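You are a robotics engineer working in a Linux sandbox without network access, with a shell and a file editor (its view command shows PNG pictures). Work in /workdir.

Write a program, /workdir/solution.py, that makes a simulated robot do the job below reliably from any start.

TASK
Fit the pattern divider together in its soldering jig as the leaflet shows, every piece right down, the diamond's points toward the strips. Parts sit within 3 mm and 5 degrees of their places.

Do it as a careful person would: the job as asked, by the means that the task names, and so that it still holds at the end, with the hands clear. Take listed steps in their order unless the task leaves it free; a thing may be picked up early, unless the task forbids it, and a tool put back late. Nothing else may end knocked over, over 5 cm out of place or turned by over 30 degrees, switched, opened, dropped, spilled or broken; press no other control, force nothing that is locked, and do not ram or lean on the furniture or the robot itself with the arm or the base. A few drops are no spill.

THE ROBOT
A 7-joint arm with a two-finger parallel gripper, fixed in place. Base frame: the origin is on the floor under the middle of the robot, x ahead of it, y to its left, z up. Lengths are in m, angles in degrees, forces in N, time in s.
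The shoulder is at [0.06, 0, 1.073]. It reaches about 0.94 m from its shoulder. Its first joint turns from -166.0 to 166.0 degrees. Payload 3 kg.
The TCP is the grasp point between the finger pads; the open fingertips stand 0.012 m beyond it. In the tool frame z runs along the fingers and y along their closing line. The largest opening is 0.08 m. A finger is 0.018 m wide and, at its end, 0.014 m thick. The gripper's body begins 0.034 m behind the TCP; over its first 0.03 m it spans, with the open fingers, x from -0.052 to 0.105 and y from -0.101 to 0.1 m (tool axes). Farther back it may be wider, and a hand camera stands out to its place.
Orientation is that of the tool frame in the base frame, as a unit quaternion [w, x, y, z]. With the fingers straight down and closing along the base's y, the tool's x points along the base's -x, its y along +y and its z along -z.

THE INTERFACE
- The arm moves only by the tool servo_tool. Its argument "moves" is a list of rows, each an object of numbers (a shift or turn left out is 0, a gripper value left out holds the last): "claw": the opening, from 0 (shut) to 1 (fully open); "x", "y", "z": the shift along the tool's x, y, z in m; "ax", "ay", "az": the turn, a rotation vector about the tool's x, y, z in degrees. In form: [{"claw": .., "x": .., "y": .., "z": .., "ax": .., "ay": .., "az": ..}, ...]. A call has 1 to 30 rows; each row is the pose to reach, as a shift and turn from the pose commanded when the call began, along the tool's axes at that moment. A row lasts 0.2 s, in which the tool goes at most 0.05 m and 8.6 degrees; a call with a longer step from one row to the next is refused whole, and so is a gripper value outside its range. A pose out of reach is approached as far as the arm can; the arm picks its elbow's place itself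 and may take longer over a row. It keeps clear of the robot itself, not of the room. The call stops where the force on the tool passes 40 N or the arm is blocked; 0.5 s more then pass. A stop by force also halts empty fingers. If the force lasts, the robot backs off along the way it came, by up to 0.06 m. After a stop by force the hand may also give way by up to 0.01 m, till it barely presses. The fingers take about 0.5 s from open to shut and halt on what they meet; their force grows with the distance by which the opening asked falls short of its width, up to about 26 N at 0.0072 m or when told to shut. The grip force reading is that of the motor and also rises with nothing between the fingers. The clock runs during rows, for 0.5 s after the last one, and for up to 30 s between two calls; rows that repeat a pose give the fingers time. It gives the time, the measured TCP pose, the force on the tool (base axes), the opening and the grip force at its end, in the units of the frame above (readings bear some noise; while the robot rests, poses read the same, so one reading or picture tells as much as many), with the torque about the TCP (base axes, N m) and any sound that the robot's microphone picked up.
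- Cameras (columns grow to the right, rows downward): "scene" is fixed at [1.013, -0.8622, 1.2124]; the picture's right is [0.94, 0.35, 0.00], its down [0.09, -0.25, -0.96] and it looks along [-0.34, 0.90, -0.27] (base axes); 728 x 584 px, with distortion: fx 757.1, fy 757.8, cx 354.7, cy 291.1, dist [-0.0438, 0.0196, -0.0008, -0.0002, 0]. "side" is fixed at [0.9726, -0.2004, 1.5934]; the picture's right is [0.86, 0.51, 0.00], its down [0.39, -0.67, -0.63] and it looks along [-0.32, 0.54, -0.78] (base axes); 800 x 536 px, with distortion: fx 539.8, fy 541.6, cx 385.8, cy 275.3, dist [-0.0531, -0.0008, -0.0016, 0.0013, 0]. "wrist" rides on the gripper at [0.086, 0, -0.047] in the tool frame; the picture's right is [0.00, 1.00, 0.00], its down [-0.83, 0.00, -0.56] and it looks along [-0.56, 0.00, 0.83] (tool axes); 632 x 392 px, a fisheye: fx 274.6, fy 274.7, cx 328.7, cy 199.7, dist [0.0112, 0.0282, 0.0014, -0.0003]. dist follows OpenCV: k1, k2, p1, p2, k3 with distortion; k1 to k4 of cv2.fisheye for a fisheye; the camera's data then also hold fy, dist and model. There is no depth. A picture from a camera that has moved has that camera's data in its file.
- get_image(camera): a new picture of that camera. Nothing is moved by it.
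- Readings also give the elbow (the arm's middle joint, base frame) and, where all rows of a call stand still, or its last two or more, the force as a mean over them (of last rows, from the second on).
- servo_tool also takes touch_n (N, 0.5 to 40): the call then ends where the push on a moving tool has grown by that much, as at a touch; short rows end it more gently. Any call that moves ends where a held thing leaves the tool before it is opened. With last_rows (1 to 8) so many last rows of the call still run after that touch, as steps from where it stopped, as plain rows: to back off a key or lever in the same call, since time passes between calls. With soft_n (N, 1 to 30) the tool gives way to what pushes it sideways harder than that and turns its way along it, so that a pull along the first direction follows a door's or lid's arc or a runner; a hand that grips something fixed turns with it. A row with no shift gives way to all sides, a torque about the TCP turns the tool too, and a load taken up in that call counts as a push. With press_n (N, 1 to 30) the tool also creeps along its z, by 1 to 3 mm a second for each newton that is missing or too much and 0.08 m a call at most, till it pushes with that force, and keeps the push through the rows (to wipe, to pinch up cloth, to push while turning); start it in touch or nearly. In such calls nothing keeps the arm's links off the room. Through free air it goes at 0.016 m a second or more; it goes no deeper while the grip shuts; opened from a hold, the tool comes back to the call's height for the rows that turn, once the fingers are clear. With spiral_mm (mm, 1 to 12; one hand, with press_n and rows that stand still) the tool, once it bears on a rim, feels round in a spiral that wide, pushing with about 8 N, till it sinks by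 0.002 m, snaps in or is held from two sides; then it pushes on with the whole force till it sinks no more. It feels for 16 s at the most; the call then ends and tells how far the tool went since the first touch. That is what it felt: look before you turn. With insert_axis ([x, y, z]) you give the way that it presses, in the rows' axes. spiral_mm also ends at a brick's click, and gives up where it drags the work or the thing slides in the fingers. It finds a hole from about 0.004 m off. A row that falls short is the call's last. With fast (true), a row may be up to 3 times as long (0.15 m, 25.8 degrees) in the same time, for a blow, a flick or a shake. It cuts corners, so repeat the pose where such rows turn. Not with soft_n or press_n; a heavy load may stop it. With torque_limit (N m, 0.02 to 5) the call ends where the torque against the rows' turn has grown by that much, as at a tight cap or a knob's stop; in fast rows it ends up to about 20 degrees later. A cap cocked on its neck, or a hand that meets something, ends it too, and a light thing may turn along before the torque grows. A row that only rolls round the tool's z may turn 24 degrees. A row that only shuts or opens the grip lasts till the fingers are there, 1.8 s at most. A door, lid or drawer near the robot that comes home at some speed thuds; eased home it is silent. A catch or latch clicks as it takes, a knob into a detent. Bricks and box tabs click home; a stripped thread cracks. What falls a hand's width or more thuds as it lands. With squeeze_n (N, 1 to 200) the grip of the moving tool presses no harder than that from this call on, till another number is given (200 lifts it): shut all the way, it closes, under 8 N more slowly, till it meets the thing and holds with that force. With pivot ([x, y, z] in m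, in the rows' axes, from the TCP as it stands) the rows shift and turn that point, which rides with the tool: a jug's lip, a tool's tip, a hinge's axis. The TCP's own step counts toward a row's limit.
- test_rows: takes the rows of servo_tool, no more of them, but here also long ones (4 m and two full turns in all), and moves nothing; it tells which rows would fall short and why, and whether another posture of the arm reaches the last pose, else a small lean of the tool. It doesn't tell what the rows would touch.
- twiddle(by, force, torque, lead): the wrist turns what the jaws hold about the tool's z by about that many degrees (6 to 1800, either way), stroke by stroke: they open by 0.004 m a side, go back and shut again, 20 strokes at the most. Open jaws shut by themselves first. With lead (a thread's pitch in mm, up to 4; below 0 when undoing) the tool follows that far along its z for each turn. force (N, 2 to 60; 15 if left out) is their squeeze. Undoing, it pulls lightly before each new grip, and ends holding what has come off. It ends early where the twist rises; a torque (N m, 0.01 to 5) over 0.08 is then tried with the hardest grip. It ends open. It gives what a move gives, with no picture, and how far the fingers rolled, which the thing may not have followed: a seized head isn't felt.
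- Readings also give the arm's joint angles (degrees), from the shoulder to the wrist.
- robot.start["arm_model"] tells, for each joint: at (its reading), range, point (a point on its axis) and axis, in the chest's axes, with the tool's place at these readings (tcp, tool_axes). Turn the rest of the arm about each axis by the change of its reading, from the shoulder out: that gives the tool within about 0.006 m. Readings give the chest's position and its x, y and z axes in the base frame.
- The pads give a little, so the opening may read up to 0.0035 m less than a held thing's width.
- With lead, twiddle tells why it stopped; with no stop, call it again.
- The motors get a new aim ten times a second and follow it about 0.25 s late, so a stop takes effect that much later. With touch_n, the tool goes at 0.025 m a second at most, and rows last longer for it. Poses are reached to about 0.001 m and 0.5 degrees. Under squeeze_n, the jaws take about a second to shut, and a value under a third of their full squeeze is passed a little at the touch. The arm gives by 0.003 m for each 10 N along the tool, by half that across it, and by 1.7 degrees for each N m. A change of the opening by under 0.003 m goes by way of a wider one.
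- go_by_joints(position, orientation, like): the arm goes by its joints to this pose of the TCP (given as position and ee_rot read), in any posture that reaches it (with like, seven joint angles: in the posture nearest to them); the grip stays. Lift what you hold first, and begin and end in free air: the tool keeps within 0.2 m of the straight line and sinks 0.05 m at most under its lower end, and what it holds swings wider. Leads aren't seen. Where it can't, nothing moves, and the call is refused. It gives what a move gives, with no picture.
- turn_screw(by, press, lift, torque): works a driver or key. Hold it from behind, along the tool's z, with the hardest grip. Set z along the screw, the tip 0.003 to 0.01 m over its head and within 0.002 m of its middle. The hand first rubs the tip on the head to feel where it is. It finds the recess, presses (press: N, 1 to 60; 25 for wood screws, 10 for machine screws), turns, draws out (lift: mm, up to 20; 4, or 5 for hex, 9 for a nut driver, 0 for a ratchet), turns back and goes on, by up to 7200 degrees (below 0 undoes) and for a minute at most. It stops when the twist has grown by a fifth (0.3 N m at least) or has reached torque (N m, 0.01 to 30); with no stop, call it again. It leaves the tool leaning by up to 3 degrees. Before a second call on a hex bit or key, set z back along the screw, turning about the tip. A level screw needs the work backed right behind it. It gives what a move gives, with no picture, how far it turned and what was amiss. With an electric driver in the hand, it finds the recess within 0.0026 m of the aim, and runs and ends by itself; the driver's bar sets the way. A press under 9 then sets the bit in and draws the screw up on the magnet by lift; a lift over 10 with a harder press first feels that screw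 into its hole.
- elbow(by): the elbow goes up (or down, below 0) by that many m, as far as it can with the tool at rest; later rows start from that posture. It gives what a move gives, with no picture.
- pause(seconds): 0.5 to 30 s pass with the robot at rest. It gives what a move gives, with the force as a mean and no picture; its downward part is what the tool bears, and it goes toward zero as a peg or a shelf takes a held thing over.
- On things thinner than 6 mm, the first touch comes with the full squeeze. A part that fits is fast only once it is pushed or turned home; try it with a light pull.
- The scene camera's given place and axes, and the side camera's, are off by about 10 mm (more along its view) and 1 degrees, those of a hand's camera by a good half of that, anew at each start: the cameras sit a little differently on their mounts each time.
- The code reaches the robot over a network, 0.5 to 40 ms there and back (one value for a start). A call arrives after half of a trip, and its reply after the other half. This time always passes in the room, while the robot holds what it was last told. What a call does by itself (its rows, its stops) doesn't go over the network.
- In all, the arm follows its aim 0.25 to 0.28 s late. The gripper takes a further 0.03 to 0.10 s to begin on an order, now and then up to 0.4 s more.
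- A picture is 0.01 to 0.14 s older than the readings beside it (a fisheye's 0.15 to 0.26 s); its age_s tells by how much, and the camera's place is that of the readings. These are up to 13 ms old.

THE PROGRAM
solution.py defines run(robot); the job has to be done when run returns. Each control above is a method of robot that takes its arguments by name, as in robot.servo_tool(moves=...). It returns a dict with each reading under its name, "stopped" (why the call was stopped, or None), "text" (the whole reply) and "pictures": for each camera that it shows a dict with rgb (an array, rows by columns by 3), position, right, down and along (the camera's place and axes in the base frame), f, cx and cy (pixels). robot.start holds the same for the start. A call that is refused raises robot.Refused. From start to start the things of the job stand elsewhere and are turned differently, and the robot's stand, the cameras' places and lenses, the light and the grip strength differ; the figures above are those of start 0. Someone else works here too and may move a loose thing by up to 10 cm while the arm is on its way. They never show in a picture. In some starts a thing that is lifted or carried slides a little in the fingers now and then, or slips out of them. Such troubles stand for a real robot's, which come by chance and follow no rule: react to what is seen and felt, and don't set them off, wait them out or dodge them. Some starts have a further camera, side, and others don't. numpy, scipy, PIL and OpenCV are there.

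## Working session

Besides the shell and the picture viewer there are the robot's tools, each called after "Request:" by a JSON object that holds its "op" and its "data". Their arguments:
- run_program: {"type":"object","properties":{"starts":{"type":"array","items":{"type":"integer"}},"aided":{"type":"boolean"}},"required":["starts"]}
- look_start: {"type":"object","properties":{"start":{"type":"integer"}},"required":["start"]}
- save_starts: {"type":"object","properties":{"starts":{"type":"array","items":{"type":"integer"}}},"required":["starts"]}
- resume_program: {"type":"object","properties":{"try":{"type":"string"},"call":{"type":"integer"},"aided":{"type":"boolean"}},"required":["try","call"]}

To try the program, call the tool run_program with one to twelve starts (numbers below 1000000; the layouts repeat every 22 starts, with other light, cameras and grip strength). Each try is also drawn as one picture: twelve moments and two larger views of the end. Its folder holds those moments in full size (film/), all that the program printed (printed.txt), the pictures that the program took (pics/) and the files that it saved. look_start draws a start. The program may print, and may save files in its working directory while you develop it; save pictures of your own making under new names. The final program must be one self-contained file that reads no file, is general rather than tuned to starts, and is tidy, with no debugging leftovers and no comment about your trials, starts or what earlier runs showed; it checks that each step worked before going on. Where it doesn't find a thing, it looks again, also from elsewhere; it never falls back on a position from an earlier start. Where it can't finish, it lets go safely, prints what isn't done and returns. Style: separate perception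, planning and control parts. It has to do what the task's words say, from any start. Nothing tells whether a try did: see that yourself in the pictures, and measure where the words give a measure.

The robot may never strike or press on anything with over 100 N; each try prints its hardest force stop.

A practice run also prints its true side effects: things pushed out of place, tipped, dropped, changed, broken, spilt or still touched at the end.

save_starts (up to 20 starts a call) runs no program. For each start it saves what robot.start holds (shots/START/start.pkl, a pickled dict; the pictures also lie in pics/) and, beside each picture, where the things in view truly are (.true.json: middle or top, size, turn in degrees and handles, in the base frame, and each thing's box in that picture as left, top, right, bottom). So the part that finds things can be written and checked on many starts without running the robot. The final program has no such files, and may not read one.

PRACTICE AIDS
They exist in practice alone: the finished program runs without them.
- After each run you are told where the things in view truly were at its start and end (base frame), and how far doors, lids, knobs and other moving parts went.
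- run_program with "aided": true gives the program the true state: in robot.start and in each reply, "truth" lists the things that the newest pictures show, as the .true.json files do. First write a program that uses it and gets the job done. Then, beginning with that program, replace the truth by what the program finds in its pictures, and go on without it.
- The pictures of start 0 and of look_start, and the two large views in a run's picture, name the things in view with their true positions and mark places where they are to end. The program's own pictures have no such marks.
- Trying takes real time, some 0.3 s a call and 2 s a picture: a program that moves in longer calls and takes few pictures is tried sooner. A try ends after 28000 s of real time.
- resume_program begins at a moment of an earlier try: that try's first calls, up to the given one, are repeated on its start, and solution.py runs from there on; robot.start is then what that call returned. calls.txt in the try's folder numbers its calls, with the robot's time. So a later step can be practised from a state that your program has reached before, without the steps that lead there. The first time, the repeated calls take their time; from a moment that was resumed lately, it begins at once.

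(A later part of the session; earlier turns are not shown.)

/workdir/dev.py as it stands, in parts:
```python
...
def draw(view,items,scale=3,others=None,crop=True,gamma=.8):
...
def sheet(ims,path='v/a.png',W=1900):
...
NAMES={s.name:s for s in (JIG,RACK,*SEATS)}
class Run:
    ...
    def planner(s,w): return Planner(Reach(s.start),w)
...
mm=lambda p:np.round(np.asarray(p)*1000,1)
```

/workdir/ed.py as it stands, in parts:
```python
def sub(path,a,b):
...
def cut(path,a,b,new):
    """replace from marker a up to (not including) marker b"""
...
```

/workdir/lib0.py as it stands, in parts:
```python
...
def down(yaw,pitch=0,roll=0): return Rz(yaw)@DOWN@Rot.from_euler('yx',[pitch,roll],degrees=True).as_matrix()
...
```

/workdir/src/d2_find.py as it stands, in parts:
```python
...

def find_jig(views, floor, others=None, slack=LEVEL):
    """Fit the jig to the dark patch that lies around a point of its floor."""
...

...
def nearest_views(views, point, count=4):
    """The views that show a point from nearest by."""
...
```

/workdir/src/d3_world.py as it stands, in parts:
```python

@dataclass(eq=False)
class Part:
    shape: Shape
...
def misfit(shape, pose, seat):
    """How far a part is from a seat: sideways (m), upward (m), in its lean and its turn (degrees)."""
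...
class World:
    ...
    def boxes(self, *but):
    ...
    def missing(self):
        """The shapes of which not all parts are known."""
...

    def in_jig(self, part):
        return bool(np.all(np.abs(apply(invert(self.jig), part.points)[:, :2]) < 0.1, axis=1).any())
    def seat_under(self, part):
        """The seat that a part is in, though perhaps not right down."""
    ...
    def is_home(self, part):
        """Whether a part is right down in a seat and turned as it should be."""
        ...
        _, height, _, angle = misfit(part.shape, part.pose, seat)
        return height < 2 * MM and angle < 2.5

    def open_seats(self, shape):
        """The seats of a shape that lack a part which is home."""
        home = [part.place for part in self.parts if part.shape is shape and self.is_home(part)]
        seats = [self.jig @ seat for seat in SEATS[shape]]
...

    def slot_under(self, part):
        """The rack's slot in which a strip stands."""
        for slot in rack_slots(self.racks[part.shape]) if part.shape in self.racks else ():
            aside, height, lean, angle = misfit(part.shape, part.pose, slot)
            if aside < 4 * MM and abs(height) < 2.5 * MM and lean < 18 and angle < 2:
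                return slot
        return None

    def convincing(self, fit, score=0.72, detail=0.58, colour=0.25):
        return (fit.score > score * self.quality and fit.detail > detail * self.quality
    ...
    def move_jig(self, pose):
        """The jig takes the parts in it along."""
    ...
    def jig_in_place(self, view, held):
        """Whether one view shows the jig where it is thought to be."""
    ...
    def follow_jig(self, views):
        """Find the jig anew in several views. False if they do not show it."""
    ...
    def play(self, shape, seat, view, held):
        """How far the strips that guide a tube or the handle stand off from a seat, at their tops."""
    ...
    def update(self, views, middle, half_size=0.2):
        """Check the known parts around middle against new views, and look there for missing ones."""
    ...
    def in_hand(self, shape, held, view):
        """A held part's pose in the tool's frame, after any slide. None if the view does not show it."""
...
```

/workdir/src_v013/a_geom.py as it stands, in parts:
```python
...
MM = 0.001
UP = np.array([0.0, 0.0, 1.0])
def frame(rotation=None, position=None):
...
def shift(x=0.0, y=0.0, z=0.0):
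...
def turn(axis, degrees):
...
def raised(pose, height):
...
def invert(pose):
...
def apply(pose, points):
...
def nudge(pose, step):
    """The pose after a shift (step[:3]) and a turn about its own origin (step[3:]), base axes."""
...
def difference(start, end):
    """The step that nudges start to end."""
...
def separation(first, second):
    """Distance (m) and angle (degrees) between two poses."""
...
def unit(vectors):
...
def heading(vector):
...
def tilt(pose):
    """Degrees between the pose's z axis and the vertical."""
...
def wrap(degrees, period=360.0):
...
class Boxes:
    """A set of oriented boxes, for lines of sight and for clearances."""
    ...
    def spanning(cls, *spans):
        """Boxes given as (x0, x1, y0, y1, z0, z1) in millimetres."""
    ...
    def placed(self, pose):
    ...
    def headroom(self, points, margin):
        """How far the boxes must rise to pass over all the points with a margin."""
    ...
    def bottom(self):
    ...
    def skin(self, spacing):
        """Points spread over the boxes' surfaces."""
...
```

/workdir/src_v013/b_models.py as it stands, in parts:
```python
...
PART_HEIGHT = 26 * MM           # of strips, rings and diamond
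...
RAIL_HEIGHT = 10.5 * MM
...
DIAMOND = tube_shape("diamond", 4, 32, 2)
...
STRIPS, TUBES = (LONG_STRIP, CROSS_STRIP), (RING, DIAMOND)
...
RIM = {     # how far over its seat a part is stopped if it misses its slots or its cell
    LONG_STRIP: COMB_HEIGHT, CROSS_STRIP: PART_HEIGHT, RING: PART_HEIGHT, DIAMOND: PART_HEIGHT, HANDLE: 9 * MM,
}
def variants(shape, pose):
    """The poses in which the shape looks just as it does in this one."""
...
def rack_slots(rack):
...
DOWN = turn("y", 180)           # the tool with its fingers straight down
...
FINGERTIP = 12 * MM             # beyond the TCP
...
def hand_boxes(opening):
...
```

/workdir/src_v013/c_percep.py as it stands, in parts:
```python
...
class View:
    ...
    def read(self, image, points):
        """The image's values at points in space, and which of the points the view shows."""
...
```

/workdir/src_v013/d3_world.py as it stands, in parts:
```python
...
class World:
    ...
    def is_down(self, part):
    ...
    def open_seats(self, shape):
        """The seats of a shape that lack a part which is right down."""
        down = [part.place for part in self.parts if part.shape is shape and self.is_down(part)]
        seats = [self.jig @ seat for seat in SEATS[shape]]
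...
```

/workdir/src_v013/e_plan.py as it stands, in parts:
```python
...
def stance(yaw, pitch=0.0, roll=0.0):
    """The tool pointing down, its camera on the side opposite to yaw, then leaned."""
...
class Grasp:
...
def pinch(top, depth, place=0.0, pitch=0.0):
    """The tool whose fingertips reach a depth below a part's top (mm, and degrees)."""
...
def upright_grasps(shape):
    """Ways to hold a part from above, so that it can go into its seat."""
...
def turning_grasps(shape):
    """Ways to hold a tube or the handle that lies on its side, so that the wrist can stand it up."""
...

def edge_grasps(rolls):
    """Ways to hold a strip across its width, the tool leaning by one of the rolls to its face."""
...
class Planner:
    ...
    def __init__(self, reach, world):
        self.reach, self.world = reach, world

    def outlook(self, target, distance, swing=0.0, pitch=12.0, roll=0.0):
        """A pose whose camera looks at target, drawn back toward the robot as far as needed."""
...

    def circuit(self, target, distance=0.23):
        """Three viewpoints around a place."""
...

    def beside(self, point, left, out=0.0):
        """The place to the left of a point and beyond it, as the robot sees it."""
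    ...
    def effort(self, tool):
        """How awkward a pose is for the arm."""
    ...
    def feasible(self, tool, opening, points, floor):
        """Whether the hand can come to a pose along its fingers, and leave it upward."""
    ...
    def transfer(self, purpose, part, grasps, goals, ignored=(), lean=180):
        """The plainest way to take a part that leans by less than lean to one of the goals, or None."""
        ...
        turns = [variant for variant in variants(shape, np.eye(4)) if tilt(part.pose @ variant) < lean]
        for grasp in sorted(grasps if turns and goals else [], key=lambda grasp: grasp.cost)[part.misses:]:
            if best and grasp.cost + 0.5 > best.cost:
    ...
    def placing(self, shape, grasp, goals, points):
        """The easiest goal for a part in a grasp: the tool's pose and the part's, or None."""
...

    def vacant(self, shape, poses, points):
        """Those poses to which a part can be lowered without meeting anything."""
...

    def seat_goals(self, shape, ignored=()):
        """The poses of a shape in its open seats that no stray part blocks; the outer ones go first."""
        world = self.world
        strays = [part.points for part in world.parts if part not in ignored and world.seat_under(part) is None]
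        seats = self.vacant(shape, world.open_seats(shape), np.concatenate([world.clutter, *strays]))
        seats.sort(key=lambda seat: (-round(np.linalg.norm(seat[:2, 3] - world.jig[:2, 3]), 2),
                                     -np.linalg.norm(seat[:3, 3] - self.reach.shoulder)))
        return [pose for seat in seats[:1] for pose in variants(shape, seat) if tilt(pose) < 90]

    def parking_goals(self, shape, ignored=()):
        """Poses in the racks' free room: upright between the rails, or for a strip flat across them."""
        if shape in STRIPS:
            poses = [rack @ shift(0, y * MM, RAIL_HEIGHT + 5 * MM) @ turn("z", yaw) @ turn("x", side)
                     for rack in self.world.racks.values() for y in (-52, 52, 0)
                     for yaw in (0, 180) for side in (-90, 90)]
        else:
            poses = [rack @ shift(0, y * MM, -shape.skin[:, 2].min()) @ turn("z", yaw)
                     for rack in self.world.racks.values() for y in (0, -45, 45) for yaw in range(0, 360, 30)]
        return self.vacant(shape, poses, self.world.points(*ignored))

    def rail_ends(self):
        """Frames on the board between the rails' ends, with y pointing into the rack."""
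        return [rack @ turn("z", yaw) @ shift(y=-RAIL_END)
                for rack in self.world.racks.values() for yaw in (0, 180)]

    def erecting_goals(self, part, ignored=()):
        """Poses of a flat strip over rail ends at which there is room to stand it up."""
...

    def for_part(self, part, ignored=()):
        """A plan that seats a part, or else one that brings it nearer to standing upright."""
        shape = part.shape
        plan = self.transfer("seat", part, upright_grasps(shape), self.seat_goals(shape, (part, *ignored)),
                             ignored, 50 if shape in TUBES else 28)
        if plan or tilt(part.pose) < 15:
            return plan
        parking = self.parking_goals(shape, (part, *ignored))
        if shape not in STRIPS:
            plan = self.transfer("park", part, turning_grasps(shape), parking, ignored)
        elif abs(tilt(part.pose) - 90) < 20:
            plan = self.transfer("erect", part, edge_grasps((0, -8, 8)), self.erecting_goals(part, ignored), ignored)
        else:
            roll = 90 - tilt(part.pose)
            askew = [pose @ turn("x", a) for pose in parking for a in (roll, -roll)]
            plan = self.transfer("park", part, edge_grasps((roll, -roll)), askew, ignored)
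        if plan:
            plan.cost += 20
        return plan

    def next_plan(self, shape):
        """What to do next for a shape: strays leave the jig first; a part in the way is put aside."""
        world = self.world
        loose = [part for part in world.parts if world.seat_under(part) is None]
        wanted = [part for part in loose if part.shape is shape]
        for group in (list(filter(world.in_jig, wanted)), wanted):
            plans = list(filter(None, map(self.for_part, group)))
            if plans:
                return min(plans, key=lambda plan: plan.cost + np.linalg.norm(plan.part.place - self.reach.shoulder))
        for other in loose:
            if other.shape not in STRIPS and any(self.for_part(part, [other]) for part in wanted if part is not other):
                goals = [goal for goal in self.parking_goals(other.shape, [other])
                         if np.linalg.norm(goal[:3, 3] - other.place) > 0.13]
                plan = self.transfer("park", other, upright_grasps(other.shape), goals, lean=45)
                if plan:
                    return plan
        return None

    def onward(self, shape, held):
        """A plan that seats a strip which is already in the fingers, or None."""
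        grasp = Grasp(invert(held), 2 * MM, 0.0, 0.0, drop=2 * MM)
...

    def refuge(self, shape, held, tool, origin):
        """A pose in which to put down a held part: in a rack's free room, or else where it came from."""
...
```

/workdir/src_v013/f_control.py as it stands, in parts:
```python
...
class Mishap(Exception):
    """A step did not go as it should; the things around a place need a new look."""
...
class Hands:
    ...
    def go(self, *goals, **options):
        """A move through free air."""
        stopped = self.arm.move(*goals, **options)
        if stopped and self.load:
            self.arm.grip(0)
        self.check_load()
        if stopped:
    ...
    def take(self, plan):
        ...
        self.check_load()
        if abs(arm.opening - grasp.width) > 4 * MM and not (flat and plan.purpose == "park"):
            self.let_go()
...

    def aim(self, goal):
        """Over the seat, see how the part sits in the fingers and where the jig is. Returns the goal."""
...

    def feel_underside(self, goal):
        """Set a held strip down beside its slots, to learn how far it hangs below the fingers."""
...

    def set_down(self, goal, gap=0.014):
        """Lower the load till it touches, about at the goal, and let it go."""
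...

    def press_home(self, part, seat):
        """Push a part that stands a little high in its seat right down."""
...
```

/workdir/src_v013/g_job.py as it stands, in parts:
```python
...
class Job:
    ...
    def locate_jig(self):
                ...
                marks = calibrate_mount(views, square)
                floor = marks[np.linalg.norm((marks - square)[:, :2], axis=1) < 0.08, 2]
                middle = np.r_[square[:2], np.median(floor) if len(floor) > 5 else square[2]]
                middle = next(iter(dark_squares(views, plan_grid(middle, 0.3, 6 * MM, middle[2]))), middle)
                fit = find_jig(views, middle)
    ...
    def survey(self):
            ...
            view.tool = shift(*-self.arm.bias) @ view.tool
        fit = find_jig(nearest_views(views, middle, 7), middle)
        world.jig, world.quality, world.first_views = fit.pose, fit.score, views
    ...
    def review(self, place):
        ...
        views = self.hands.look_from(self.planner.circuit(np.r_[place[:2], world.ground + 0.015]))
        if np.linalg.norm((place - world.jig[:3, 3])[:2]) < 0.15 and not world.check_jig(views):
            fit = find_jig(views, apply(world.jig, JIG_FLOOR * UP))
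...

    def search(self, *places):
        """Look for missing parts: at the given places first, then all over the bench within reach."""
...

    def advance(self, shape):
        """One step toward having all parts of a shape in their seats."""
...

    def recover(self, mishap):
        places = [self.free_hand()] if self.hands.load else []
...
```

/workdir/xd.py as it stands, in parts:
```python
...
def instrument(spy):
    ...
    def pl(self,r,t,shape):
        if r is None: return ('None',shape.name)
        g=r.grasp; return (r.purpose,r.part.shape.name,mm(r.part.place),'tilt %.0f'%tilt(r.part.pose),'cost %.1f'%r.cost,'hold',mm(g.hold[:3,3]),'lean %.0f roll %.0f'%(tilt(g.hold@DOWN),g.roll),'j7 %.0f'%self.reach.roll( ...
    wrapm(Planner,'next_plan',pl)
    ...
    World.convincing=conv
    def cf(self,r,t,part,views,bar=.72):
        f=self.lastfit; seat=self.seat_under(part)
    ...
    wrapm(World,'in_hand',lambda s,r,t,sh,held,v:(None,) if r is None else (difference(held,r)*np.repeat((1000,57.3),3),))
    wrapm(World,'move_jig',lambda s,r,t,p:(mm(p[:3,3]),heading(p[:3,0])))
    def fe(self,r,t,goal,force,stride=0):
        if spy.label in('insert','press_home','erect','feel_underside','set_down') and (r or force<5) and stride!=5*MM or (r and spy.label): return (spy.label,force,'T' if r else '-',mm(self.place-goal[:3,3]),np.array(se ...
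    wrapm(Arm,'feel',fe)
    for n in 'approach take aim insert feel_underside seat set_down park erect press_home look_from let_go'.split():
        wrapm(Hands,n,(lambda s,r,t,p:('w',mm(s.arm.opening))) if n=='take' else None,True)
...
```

```bash
cd /workdir && python - <<'E'
from ed import *
# ---------------- planning
cut('e_plan.py','def edge_grasps(rolls):','@dataclass\nclass Plan','''def edge_grasps():
    """Ways to hold a flat strip across its width."""
    grasps = []
    for side, roll, place, pitch, depth, gap in itertools.product(
            (-90, 90), (0, -10, 10), (0, -12, 12, -36, 36, -56, 56), (0, -12, 12, -24, 24), (6, 2), (14, 7)):
        across, up = 26 * abs(np.cos(np.radians(roll))), 26 * abs(np.sin(np.radians(roll)))
        hold = turn("x", side + roll) @ pinch(1 - up / 2, depth, place, pitch)
        cost = abs(place) / 12 + abs(pitch) / 6 + (6 - depth) / 5 + (14 - gap) / 4 + abs(roll) / 5
        grasps.append(Grasp(hold, across * MM, (across + 2 + gap) * MM, cost))
    return grasps


def fingertips_on(point, yaw, pitch):
    """The tool with the lowest part of its shut fingertips on a point."""
    tool = stance(yaw, pitch)
    edge = np.array([-9 * MM * np.sign(round(tool[2, 0], 3)), 0, FINGERTIP])
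    return shift(*(point - tool[:3, :3] @ edge)) @ tool


@dataclass
class Stroke:
    """The fingertips bear on a part and draw it along."""
    part: Part
    start: np.ndarray
    end: np.ndarray
    opening: float = 0.0


''')
cut('e_plan.py','    def circuit(self','    def beside','''    def circuit(self, target):
        """Three viewpoints around a place; each call gives slightly other ones."""
        distance, offset = next(self.variety)
        return [self.outlook(target, distance, swing + offset) for swing in (-65, 0, 65)]

''')
sub('e_plan.py','''        self.reach, self.world = reach, world
''','''        self.reach, self.world = reach, world
        self.variety = itertools.cycle([(0.23, 0), (0.21, -20), (0.25, 10), (0.22, -10), (0.24, 15)])
''')
sub('e_plan.py','[part.misses:]:','[5 * part.misses:]:')
cut('e_plan.py','    def seat_goals(self','    def rail_ends','''    def seat_goals(self, shape, ignored=()):
        """A shape's poses in the farthest open seat that no stray part blocks."""
        world = self.world
        strays = [part.points for part in world.parts if part not in ignored and world.seat_under(part) is None]
        seats = self.vacant(shape, world.open_seats(shape), np.concatenate([world.clutter, *strays]))
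        source = world.racks[shape][:3, 3] if shape in world.racks else self.reach.shoulder
        seats.sort(key=lambda seat: -np.linalg.norm(seat[:3, 3] - source))
        return [pose for seat in seats[:1] for pose in variants(shape, seat) if tilt(pose) < 90]

    def parking_goals(self, shape, ignored=()):
        """Free poses for a strip flat across a rack, or for another part in a rack or before it."""
        poses = []
        for rack in self.world.racks.values():
            if shape in STRIPS:
                poses += [rack @ shift(0, y * MM, RAIL_HEIGHT + 5 * MM) @ turn("z", yaw) @ turn("x", side)
                          for y in (-42, 42, 0) for yaw in (0, 180) for side in (-90, 90)]
            else:
                front = max((rack @ turn("z", yaw) for yaw in range(0, 360, 90)),
                            key=lambda pose: pose[:3, 0] @ (self.reach.shoulder - pose[:3, 3]))
                places = [rack @ shift(y=y * MM) for y in (0, -45, 45)]
                places += [front @ shift(0.14, y * MM) for y in (0, -60, 60)]
                poses += [place @ shift(z=-shape.skin[:, 2].min()) @ turn("z", yaw)
                          for place in places for yaw in range(0, 360, 30)]
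        return self.vacant(shape, poses, self.world.points(*ignored), 12 * MM)

''')
cut('e_plan.py','    def vacant(self','    def seat_goals','''    def vacant(self, shape, poses, points, margin=4 * MM):
        """Those poses to which a part can be lowered without meeting anything."""
        return [pose for pose in poses
                if shape.boxes.placed(raised(pose, margin + 3 * MM)).headroom(points, margin) < 0]

''')
cut('e_plan.py','    def for_part(self','    def onward','''    def for_part(self, part, ignored=()):
        """A plan that seats a part, or else one that stands it up."""
        shape, both = part.shape, (part, *ignored)
        plan = self.transfer("seat", part, upright_grasps(shape), self.seat_goals(shape, both), ignored,
                             50 if shape in TUBES else 28)
        if plan or tilt(part.pose) < 15:
            return plan
        if shape not in STRIPS:
            plan = self.transfer("park", part, turning_grasps(shape), self.parking_goals(shape, both), ignored)
        elif abs(tilt(part.pose) - 90) < 28 and self.pinchable(part.pose, self.world.points(*both)):
            plan = self.transfer("erect", part, edge_grasps(), self.erecting_goals(part, ignored), ignored)
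        if plan:
            plan.cost += 20
        return plan

    def pinchable(self, pose, points):
        """Whether there is room at both edges of a flat strip, somewhere along it."""
        slot = Boxes.spanning((-10, 10, -1, 1, -30, 30))
        return any(slot.placed(pose @ shift(place * MM)).headroom(points, 0.0) < 3 * MM
                   for place in (0, -12, 12, -36, 36, -56, 56))

    def clearing(self, part):
        """A plan that puts aside another loose part which keeps the hand from this one, or None."""
        blockers = [other for other in self.world.loose() if other is not part and other.shape not in STRIPS]
        wanted = self.for_part(part, blockers)
        if not wanted:
            return None
        for other in sorted(blockers, key=lambda other: -np.linalg.norm(other.place - part.place)):
            rest = [blocker for blocker in blockers if blocker is not other]
            plan = self.for_part(part, rest)
            blockers, wanted = (rest, plan) if plan else (blockers, wanted)
        for other in blockers:
            busy = np.array([other.place, part.place, wanted.goal[:3, 3]])
            goals = [goal for goal in self.parking_goals(other.shape, [other])
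                     if np.linalg.norm(busy - goal[:3, 3], axis=1).min() > 0.115]
            plan = (self.transfer("park", other, upright_grasps(other.shape), goals, lean=45)
                    or self.transfer("park", other, turning_grasps(other.shape), goals))
            if plan:
                return plan
        return None

    def touches(self, point, yaws, points):
        """The poses, the plainest first, in which the shut fingertips can bear on a point."""
        tools = [fingertips_on(point, yaw, pitch) for yaw in yaws for pitch in (0, -10, 10, -20, 20)]
        tools.sort(key=lambda tool: self.effort(tool) + tilt(tool @ DOWN) / 10)
        return (tool for tool in tools if self.feasible(raised(tool, 2 * MM), 0.0, points, point[2] - 5 * MM))

    def drifts(self, part, points):
        """Level shifts, the shortest first, that bring a fallen strip to where it can be pinched."""
        half = part.shape.skin[:, 0].max() / MM - 2
        plate = Boxes.spanning((-half, half, -1, 1, -11, 11)).placed(part.pose)
        sunk = max(plate.headroom(points, 0.0), 0) + 2 * MM
        along = part.pose[:3, 0]
        side = unit(np.cross(along, UP))
        flat = frame(np.c_[along, np.cross(side, along), side], part.place - UP * 0.012 * abs(part.pose[2, 2]))
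        homes = np.array([self.world.jig, *self.world.racks.values()])[:, :3, 3]
        limit = max(np.linalg.norm(homes - part.place, axis=1).min(), 0.17)
        drifts = []
        for angle in np.arange(0, 360, 22.5):
            way, clear = turn("z", heading(along) + angle)[:3, 0], 0
            for distance in np.arange(1, 19) * 8 * MM:
                move = shift(*way * distance)
                if (plate.placed(move).headroom(points, 0.0) > sunk
                        or np.linalg.norm(homes - apply(move, part.place), axis=1).min() > limit):
                    break
                clear = clear + 1 if self.pinchable(move @ flat, points) else 0
                if clear > 1:
                    drifts.append((distance + 0.05 * (clear == 2), way * distance))
                if clear > 2:
                    break
        return [drift for _, drift in sorted(drifts, key=lambda pair: pair[0])]

    def dragging(self, part):
        """A stroke that draws a fallen strip out of a cramped place, or None."""
        points, yaw = self.world.points(part), heading(part.pose[:3, 0])
        downhill = -np.sign(part.pose[2, 2]) * unit(part.pose[:3, 2] * (1, 1, 0)) * 0.01 * abs(part.pose[2, 2])
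        for drift in self.drifts(part, points)[part.misses:]:
            for place in (0, -30, 30, -55, 55):
                spot = apply(part.pose, (place * MM, 0, 0)) + downhill + MM * UP
                for tool in self.touches(spot, yaw + np.arange(0, 360, 90), points):
                    if all(self.feasible(shift(*drift * share + 2 * MM * UP) @ tool, 0.0, points, spot[2] - 5 * MM)
                           for share in (1, 0.75, 0.5, 0.25)):
                        return Stroke(part, tool, shift(*drift) @ tool)
        return None

    def pressing(self, part):
        """The poses in which the fingertips can press a part down in its seat: on its peak, or at both ends."""
        shape, points = part.shape, self.world.points(part)
        if shape in TUBES:
            sides, yaws = [[part.points[part.points[:, 2].argmax()]]], np.arange(0, 360, 45)
        else:
            places = (50, 70, 36) if shape in STRIPS else (30,)
            sides = [[apply(part.pose, (side * place * MM, 0, shape.skin[:, 2].max())) for place in places]
                     for side in (-1, 1)]
            yaws = heading(part.pose[:3, 0]) + np.array([45, 90, 135, 225, 270, 315])
        tools = [next((tool for spot in side for tool in self.touches(spot, yaws, points)), None) for side in sides]
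        return sorted((tool for tool in tools if tool is not None), key=lambda tool: -tool[2, 3])

    def twisting(self, part, seat):
        """A stroke that turns the diamond in its cell until its points face the strips, or None."""
        error = wrap(heading(part.pose[:3, 0]) - heading(seat[:3, 0]), 90)
        ends = [seat @ shift(z=PART_HEIGHT / 2 + FINGERTIP) @ stance(yaw) for yaw in range(0, 360, 90)]
        for end in sorted(ends, key=self.effort):
            start = nudge(end, np.r_[(part.place - seat[:3, 3]) * (1, 1, 0), UP * np.radians(error)])
            if self.feasible(raised(start, 2 * MM), 14 * MM, self.world.points(part), self.world.ground):
                return Stroke(part, start, end, 14 * MM)
        return None

    def next_plan(self, shape):
        """What to do next for a shape: strays leave the jig first, and room is made where there is none."""
        wanted = [part for part in self.world.loose() if part.shape is shape]
        for group in (list(filter(self.world.in_jig, wanted)), wanted):
            plans = list(filter(None, map(self.for_part, group)))
            if plans:
                return min(plans, key=lambda plan: plan.cost + np.linalg.norm(plan.part.place - self.reach.shoulder))
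            for part in group:
                plan = self.clearing(part) or (shape in STRIPS and tilt(part.pose) > 15 and self.dragging(part))
                if plan:
                    return plan
        return None

''')
cut('e_plan.py','    def refuge(self',None,'''    def free_slot(self, shape, held):
        """The pose in a rack's free slot to which a pinched strip can go back, or None."""
        slots = [slot for rack in self.world.racks.values() for slot in rack_slots(rack)]
        points = self.world.points()
        goals = [pose for slot in slots for pose in variants(shape, slot)
                 if self.vacant(shape, [raised(pose, RAIL_HEIGHT)], points)]
        put = self.placing(shape, Grasp(invert(held), 2 * MM, 0.0, 0.0, drop=4 * MM), goals, points)
        return put and put[1]

    def refuge(self, shape, held, tool, origin):
        """A pose, leaning as it does now, in which to put down a held part: in free room, or where it was."""
        lean = turn("z", -heading((tool @ held)[:3, 0])) @ frame((tool @ held)[:3, :3])
        goals = self.parking_goals(shape) or [shift(*origin) @ turn("z", yaw) for yaw in range(0, 360, 30)]
        poses = [shift(*goal[:3, 3]) @ turn("z", heading(goal[:3, 0])) @ lean for goal in goals]
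        points = self.world.points()
        return min(poses, key=lambda pose: self.effort(pose @ invert(held)) + 10 * (
            not self.feasible(raised(pose @ invert(held), 5 * MM), self.FULL(shape), points, self.world.ground)))
'''.replace('self.FULL(shape)','0.055'))
sub('d3_world.py','    def in_jig(self, part):','''    def loose(self):
        return [part for part in self.parts if self.seat_under(part) is None]

    def in_jig(self, part):''')
sub('d3_world.py','return height < 2 * MM and angle < 2.5','return height < 2 * MM and angle < 2.5 + part.presses / 2')
# ---------------- control
sub('f_control.py','''        stopped = self.arm.move(*goals, **options)
        if stopped and self.load:''','''        stopped = self.arm.move(*goals, **options)
        if stopped and "left the tool" in stopped and not self.load:
            stopped = self.arm.move(goals[-1], **options)
        if stopped and self.load:''')
cut('f_control.py','    def aim(self','    def feel_underside','''    def inspect(self):
        """See how the load sits in the fingers. Returns the view and the load's boxes in it."""
        load, view = self.load, self.arm.look()
        self.check_load()
        held = self.world.in_hand(load.shape, load.held, view)
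        if held is not None:
            step = difference(load.held, held) * (1, 1, 1, 0, 1, 0)
            if load.shape in STRIPS and abs(step[2]) < 4 * MM:
                step *= (0.5, 0, 0, 0, abs(step[4]) > 0.02, 0)
            load.held = nudge(load.held, step)
        return view, load.shape.boxes.placed(view.tool @ load.held)

''')
cut('f_control.py','    def feel_underside','    def set_down','''    def feel_underside(self, goal, rim):
        """Set a held strip down beside its slots, to learn how far it hangs below the fingers."""
        arm, load = self.arm, self.load
        inward = np.sign(apply(invert(goal), self.world.jig[:3, 3])[1])
        beside = load.tool(goal @ shift(8 * MM, 8 * MM * inward, rim))
        height = max(arm.place[2] - beside[2, 3], 0) + 0.016
        self.go(raised(arm.pose, height + beside[2, 3] - arm.place[2]), raised(beside, height), stride=0.01)
        if arm.feel(raised(beside, -8 * MM), 3):
            load.held = nudge(load.held, np.r_[arm.pose[:3, :3].T @ UP * (beside[2, 3] - arm.place[2]), 0, 0, 0])
        self.go(raised(arm.pose, 5 * MM), stride=5 * MM)

    def lower(self, tool, rim, drop, firm):
        """Lower the load past the rim toward the tool's pose. True if it gets there, or to its drop."""
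        arm = self.arm
        if not arm.feel(raised(tool, rim + 2.5 * MM), 3, stride=5 * MM):
            arm.settle(raised(tool, rim + 2 * MM))
            if self.load.shape in STRIPS:
                arm.feel(raised(tool, -3 * MM), 4)
                if arm.place[2] - tool[2, 3] > 1.5 * MM:
                    arm.feel(raised(tool, -3 * MM), 10, stride=1.5 * MM)
            elif not arm.feel(raised(tool, rim - 3.5 * MM), 3 if firm else 1.5, stride=0.5 * MM):
                arm.feel(raised(tool, drop or -3 * MM), 6)
        self.check_load()
        return arm.place[2] - tool[2, 3] < drop + 2.5 * MM

    def insert(self, goal, rim, drop, sight):
        """Put the load in at goal, feeling for the way in, and let it go. False if it stays on the rim."""
        arm, load = self.arm, self.load
        strip = load.shape in STRIPS
        for attempt, offset in enumerate(PROBES[:14 if strip else None]):
            if attempt:
                self.go(raised(arm.pose, max(load.tool(goal)[2, 3] + rim - arm.place[2], 0) + 6 * MM), stride=5 * MM)
                sight = self.inspect()
            if strip and attempt in (2, 8):
                self.feel_underside(goal, rim)
            aim = shift(*self.world.play(load.shape, goal, *sight)) @ goal @ shift(*offset)
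            if self.lower(load.tool(aim), rim, drop, attempt > 8):
                self.let_go()
                self.world.parts.append(Part(load.shape, goal, []))
                return True
        return False

    def hover(self, goal, rim):
        self.travel(raised(self.load.tool(goal), rim + 0.02), descend=False)
        return self.inspect()

    def seat(self, plan):
        world, shape, goal = self.world, self.load.shape, plan.goal
        sight = self.hover(goal, RIM[shape])
        if not world.jig_in_place(*sight):
            seat = invert(world.jig) @ goal
            if not world.follow_jig(self.look_from(self.planner.circuit(world.jig[:3, 3]))):
                raise Mishap("the jig is no longer where it was", world.jig[:3, 3])
            goal = world.jig @ seat
            sight = self.hover(goal, RIM[shape])
        if not self.insert(goal, RIM[shape], plan.grasp.drop, sight):
            raise Mishap(f"the {shape.name} does not go into its seat", goal[:3, 3])

''')
cut('f_control.py','    def press_home',None,'''    def drag(self, stroke):
        """Bear on a part with the fingertips and draw it along."""
        arm, part = self.arm, stroke.part
        self.origin = part.place
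        self.travel(raised(stroke.start, 0.035), stroke.opening)
        if not arm.feel(raised(stroke.start, -0.012), 3, stride=3 * MM):
            part.misses += 1
            self.withdraw()
            raise Mishap(f"the {part.shape.name} is not felt where it was seen", part.place)
        end = raised(stroke.end, arm.place[2] - stroke.start[2, 3])
        arm.move(arm.pose, rest=2, press_n=5)
        arm.move(end, stride=max(separation(arm.pose, end)[0] / 19, 3 * MM), rest=2, press_n=5)
        self.withdraw()

    def press_home(self, part, seat):
        """Push a part that stands a little high in its seat right down."""
        arm, shape = self.arm, part.shape
        level = seat[2, 3] + shape.skin[:, 2].max()
        for tool in self.planner.pressing(part):
            self.travel(raised(tool, 0.025), 0.0)
            arm.feel(raised(tool, level - 6 * MM - hand_boxes(0.0).placed(tool).bottom()), 12)
            height = hand_boxes(0.0).placed(arm.pose).bottom() - level
            self.withdraw()
            if height > 2 * MM:
                part.misses += 1
                raise Mishap(f"the {shape.name} does not go right down", part.place)
        part.pose, part.views, part.presses = seat, [], part.presses + 1
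''')
# ---------------- job
sub('g_job.py','''        fit = find_jig(nearest_views(views, middle, 7), middle)''','''        middle = floor_level(marks, middle)
        fit = find_jig(nearest_views(views, middle, 7), middle)''')
sub('g_job.py','''                floor = marks[np.linalg.norm((marks - square)[:, :2], axis=1) < 0.08, 2]
                middle = np.r_[square[:2], np.median(floor) if len(floor) > 5 else square[2]]
''','''                middle = floor_level(marks, square)
''')
sub('d2_find.py','def find_jig(','''def floor_level(marks, place):
    """The place at the height of the marks around it, if there are enough of them."""
    heights = marks[np.linalg.norm((marks - place)[:, :2], axis=1) < 0.08, 2]
    return np.r_[place[:2], np.median(heights) if len(heights) > 5 else place[2]]


def find_jig(''')
cut('g_job.py','        if np.linalg.norm((place - world.jig','    def search','''        if np.linalg.norm((place - world.jig[:3, 3])[:2]) < 0.13:
            world.follow_jig(views)
        world.update(views, place)

''')
cut('g_job.py','    def advance','    def recover','''    def adjust(self, part, seat):
        """Bring a part that is in its seat right down, or else turn it as it should be."""
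        askew = part.shape is DIAMOND and misfit(DIAMOND, part.pose, seat)[1] < 2 * MM
        stroke = askew and self.planner.twisting(part, seat)
        if stroke:
            self.hands.drag(stroke)
            self.world.parts.remove(part)
            self.search(seat[:3, 3])
        else:
            self.hands.press_home(part, seat)

    def advance(self, shape):
        """One step toward having all parts of a shape in their seats."""
        world, hands = self.world, self.hands
        for part in world.parts:
            seat = world.seat_under(part)
            if part.shape is shape and seat is not None and not world.is_home(part):
                return self.adjust(part, seat)
        for _ in range(3):
            plan = self.planner.next_plan(shape)
            if plan is None:
                places = [part.place for part in world.loose() if part.shape is shape]
                raise Mishap(f"no {shape.name} was found that the hand can take", [*places, world.jig[:3, 3]][0])
            if isinstance(plan, Stroke):
                hands.drag(plan)
                world.parts.remove(plan.part)
                return self.search(plan.part.place + plan.end[:3, 3] - plan.start[:3, 3])
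            if hands.approach(plan):
                break
        hands.take(plan)
        if plan.purpose == "park":
            hands.park(plan.goal)
            return self.search(plan.goal[:3, 3])
        if plan.purpose == "erect":
            hands.erect(plan)
            plan = self.planner.onward(hands.load.shape, hands.load.held)
            if plan is None:
                raise Mishap(f"the {shape.name} cannot reach a seat as it is held", self.arm.place)
        return hands.seat(plan)

    def free_hand(self):
        """Put down what the fingers still hold, a pinched strip in a rack's slot. Returns where."""
        hands, load = self.hands, self.hands.load
        pinched = load.shape in STRIPS and self.arm.opening < 5 * MM
        goal = self.planner.free_slot(load.shape, load.held) if pinched else None
        if goal is None or not hands.insert(goal, RAIL_HEIGHT, 0.0, hands.hover(goal, RAIL_HEIGHT)):
            goal = self.planner.refuge(load.shape, load.held, self.arm.pose, hands.origin)
            hands.park(goal)
        return goal[:3, 3]

''')
sub('f_control.py',' and not (flat and plan.purpose == "park"):',':')
cut('d3_world.py','    def slot_under','    def convincing','''    def slot_under(self, part):
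        """The rack's slot in which a strip stands."""
        for slot in [slot for rack in self.racks.values() for slot in rack_slots(rack) if part.shape in STRIPS]:
            aside, height, lean, angle = misfit(part.shape, part.pose, slot)
            if aside < 4 * MM and abs(height) < 2.5 * MM and lean < 18 and angle < 2:
                return slot
        return None

''')
s=open('xd.py').read()
s=s.replace("self.is_down(part)","self.is_home(part)").replace("def cf(self,r,t,part,views,bar=.72)","def cf(self,r,t,part,views)").replace("'approach take aim insert feel_underside seat set_down park erect press_home look_from let_go'","'approach take inspect insert feel_underside seat set_down park erect press_home look_from let_go drag'")
s=s.replace("        g=r.grasp;","        if isinstance(r,Stroke): return ('stroke',r.part.shape.name,mm(r.part.place),'tilt %.0f'%tilt(r.part.pose),'by',mm((r.end-r.start)[:3,3]),'lean %.0f'%tilt(r.start@DOWN),'%.1fs'%t)\n        g=r.grasp;")
s=s.replace("'feel_underside','set_down') and (r or force<5)","'feel_underside','set_down','drag') and (r or force>2)")
s=s.replace("    wrapm(World,'move_jig'","    wrapm(World,'play',lambda s,r,t,*a:(mm(r),) if r.any() else None)\n    wrapm(World,'follow_jig',lambda s,r,t,*a:None if r else (r,))\n    wrapm(World,'jig_in_place',lambda s,r,t,*a:None if r else (r,))\n    wrapm(Planner,'twisting',lambda s,r,t,p,seat:(r is not None,np.array(misfit(p.shape,p.pose,seat))*(1000,1000,1,1)))\n    wrapm(World,'move_jig'")
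open('xd.py','w').write(s)
E
./build.sh xd.py; cat > t22.py <<'E'
from dev import *
for name,call in(('013_start1',191),('013_start8',127),('013_start8',150),('013_start8',111)):
    R=Run(name); n=R.snap(call,'plan'); w=R.world(n); P=R.planner(w); t=time.time(); r=P.next_plan(NAMES[n['shape']])
    if isinstance(r,Stroke): print(name,call,'stroke',mm(r.start[:3,3]),mm((r.end-r.start)[:3,3]),tilt(r.start@DOWN),time.time()-t)
    else: print(name,call,r and (r.purpose,r.part.shape.name,mm(r.part.place),mm(r.goal[:3,3]),r.cost),time.time()-t)
for name in('013_start6','013_start7'):
  R=Run(name)
  for n in R.snaps:
    if n['what']!='update' or n['call']<60 or n['call']>500 or np.linalg.norm((n['middle']-n['jig'][:3,3])[:2])>.01: continue
    w=R.world(n); V=[R.V[i] for i in n['views']]; J=w.jig; t=time.time(); ok=w.follow_jig(V); w.update(V,n['middle'])
    out=[]
    for d in((.025,0,0),(0,.05,0),(.06,-.06,0)):
        w2=R.world(n); w2.move_jig(shift(*d)@J@turn('z',6)); out.append((w2.follow_jig(V),round(separation(w2.jig,J)[0]*1000,1)))
    print(name,n['call'],ok,w.jig is J,[(p.shape.name,np.array(misfit(p.shape,p.pose,w.seat_under(p)))*(1000,1000,1,1)) for p in w.parts if w.seat_under(p) is not None and not w.is_home(p)],[s.name for s in w.missing()],out,round(time.time()-t))
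E
python t22.py
```

```text
013_start1 191 stroke [687.4 319.6 763.4] [34.  33.9  0. ] 0.0 1.1689109802246094
013_start8 127 ('park', 'ring', array([380.2, 464.5, 761.9]), array([655.3, 178. , 761.8]), np.float64(0.05306482800704304)) 36.453115463256836
013_start8 150 ('erect', 'long strip', array([569.3, 397.9, 777.2]), array([408.2, 508.1, 760.3]), np.float64(26.256083028941696)) 5.126675605773926
013_start8 111 ('park', 'ring', array([380.2, 464.5, 761.9]), array([655.3, 178. , 761.8]), np.float64(0.05306482800704304)) 28.596246242523193
013_start6 124 True True [] [] [(np.True_, np.float64(0.3)), (np.True_, np.float64(0.3)), (np.True_, np.float64(0.3))] 3
013_start6 204 True True [] [] [(np.False_, np.float64(25.0)), (np.False_, np.float64(50.0)), (np.True_, np.float64(0.3))] 3
013_start6 220 True True [] [] [(np.True_, np.float64(0.4)), (np.False_, np.float64(50.0)), (np.True_, np.float64(0.4))] 3
013_start6 319 True True [] [] [(np.False_, np.float64(25.0)), (np.True_, np.float64(0.4)), (np.True_, np.float64(0.4))] 5
013_start6 337 True True [('cross strip', array([0.861, 3.493, 1.13 , 0.026]))] [] [(np.False_, np.float64(25.0)), (np.False_, np.float64(50.0)), (np.True_, np.float64(0.4))] 4
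013_start6 363 True True [] [] [(np.False_, np.float64(25.0)), (np.True_, np.float64(0.3)), (np.True_, np.float64(0.3))] 4
013_start6 388 True True [] [] [(np.True_, np.float64(0.6)), (np.True_, np.float64(0.6)), (np.True_, np.float64(0.6))] 4
013_start6 419 True True [] [] [(np.False_, np.float64(25.0)), (np.True_, np.float64(0.5)), (np.True_, np.float64(0.5))] 4
013_start6 446 True True [('cross strip', array([ 3.063, 12.484,  0.69 ,  0.217]))] [] [(np.False_, np.float64(25.0)), (np.False_, np.float64(50.0)), (np.True_, np.float64(0.5))] 5
013_start7 115 True True [] [] [(np.True_, np.float64(0.3)), (np.True_, np.float64(0.3)), (np.True_, np.float64(0.3))] 2
013_start7 230 True True [] [] [(np.True_, np.float64(0.1)), (np.True_, np.float64(0.1)), (np.True_, np.float64(0.1))] 3
013_start7 317 True True [] [] [(np.True_, np.float64(0.1)), (np.True_, np.float64(0.1)), (np.True_, np.float64(0.1))] 4
013_start7 363 True True [('diamond', array([1.423, 0.005, 0.003, 3.316]))] [] [(np.True_, np.float64(0.0)), (np.True_, np.float64(0.0)), (np.True_, np.float64(0.0))] 4
013_start7 388 True True [('diamond', array([1.616, 0.001, 0.002, 3.267]))] [] [(np.False_, np.float64(25.0)), (np.False_, np.float64(50.0)), (np.False_, np.float64(84.9))] 4
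```

```bash
cd /workdir && cat > t23.py <<'E'
from dev import *
R=Run('013_start6'); ims=[]
for call in(337,446):
    n=R.snap(call,'update'); w=R.world(n); V=[R.V[i] for i in n['views']]; w.update(V,n['middle'])
    p=[p for p in w.parts if w.seat_under(p) is not None and not w.is_home(p)][0]
    for v in V: ims.append(draw(v,[(p.shape,p.pose)],3.2,w.boxes(p),gamma=.7))
sheet(ims)
E
python t23.py
```

```text
Traceback (most recent call last):
  File "/workdir/t23.py", line 6, in <module>
    for v in V: ims.append(draw(v,[(p.shape,p.pose)],3.2,w.boxes(p),gamma=.7))
                           ~~~~^^^^^^^^^^^^^^^^^^^^^^^^^^^^^^^^^^^^^^^^^^^^^^
  File "/workdir/dev.py", line 41, in draw
    a=np.maximum(A.min(0)-12,0).astype(int)*scale; b=(A.max(0)+12).astype(int)*scale; im=im[a[1]:b[1],a[0]:b[0]]
                                                                                         ~~^^^^^^^^^^^^^^^^^^^^^
TypeError: slice indices must be integers or None or have an __index__ method
```

View /workdir/v/a.png

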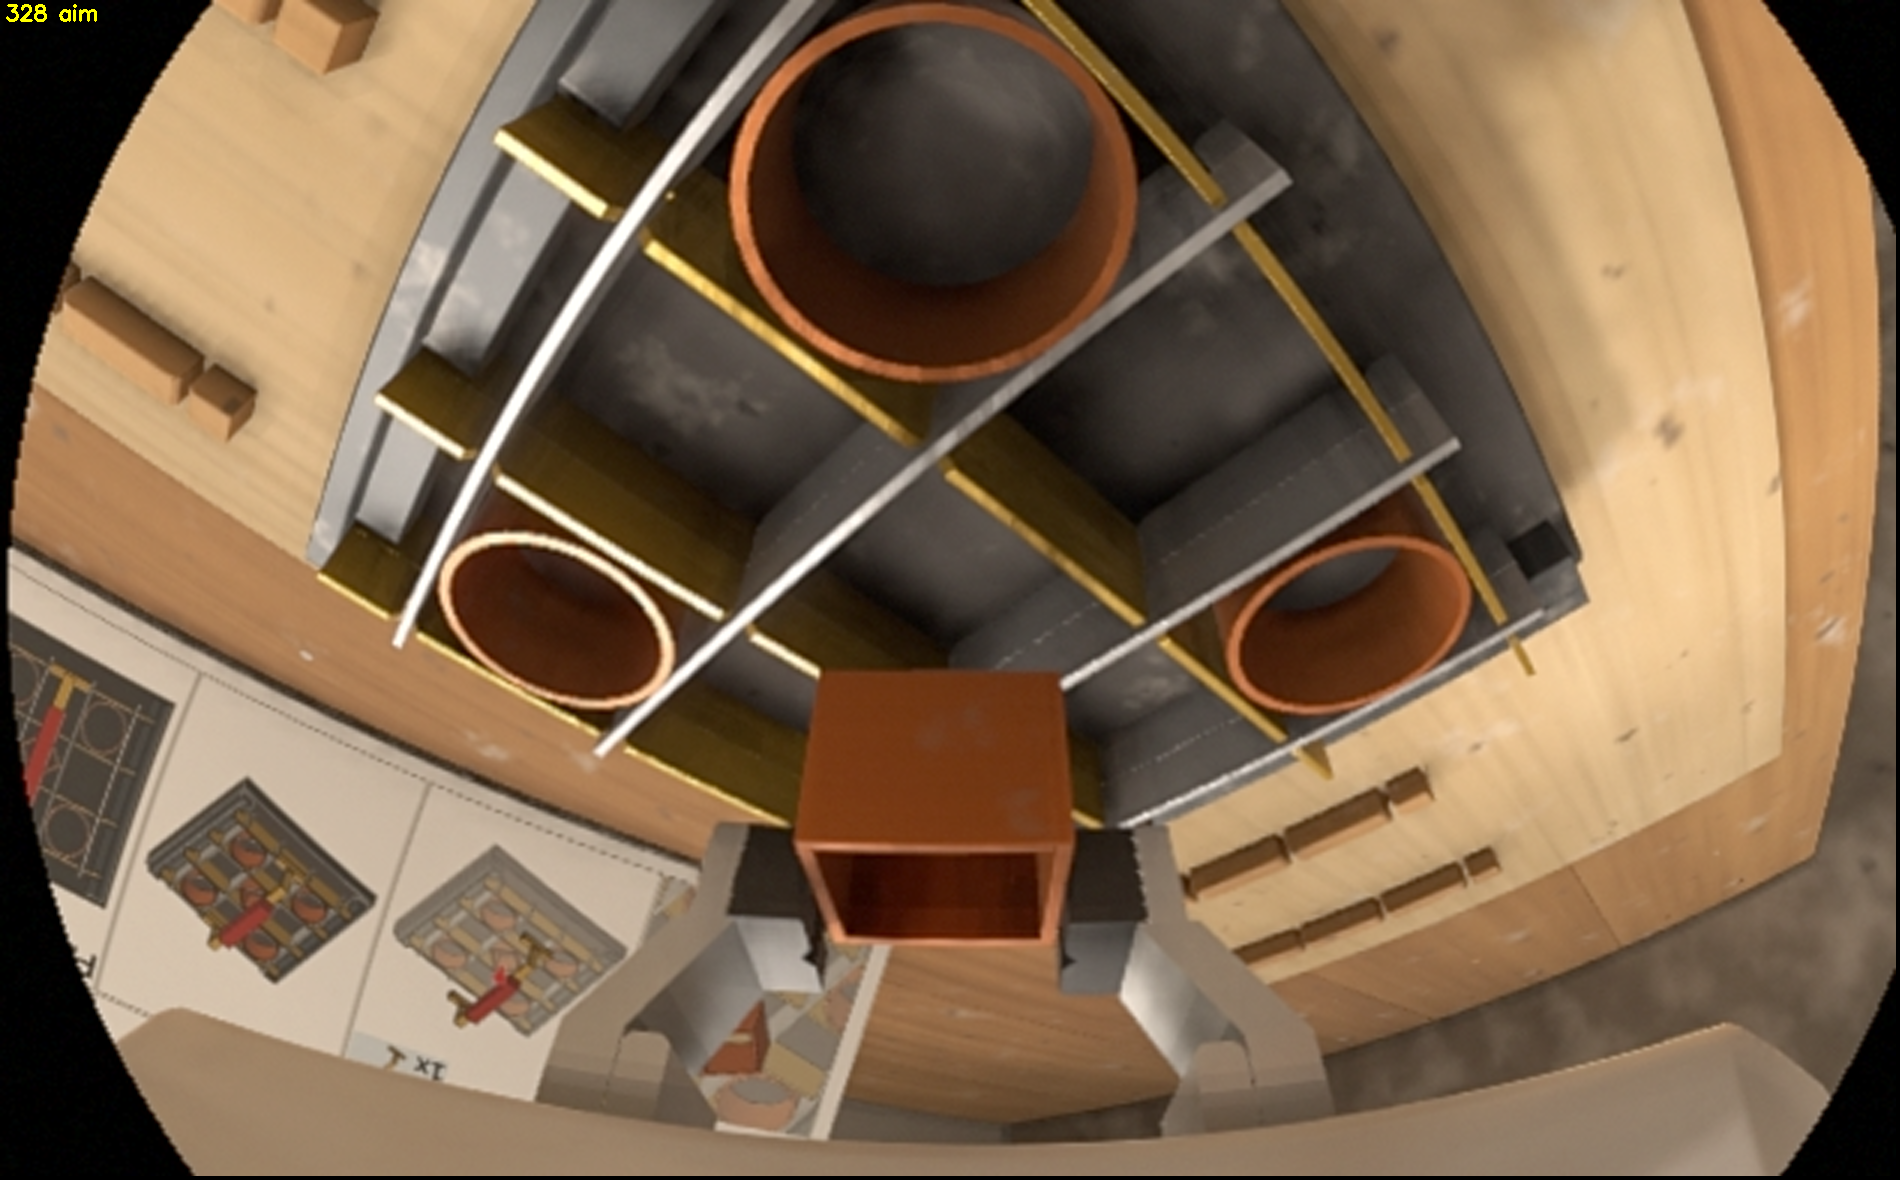

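```bash
cd /workdir && sed -i 's/3\.2/3/' t23.py && python t23.py && python -c "
import cv2; a=cv2.imread('v/a.png'); print(a.shape); cv2.imwrite('v/a.png',cv2.resize(a,None,fx=.7,fy=.7,interpolation=cv2.INTER_AREA))"
```

```text
(1325, 1837, 3)
```

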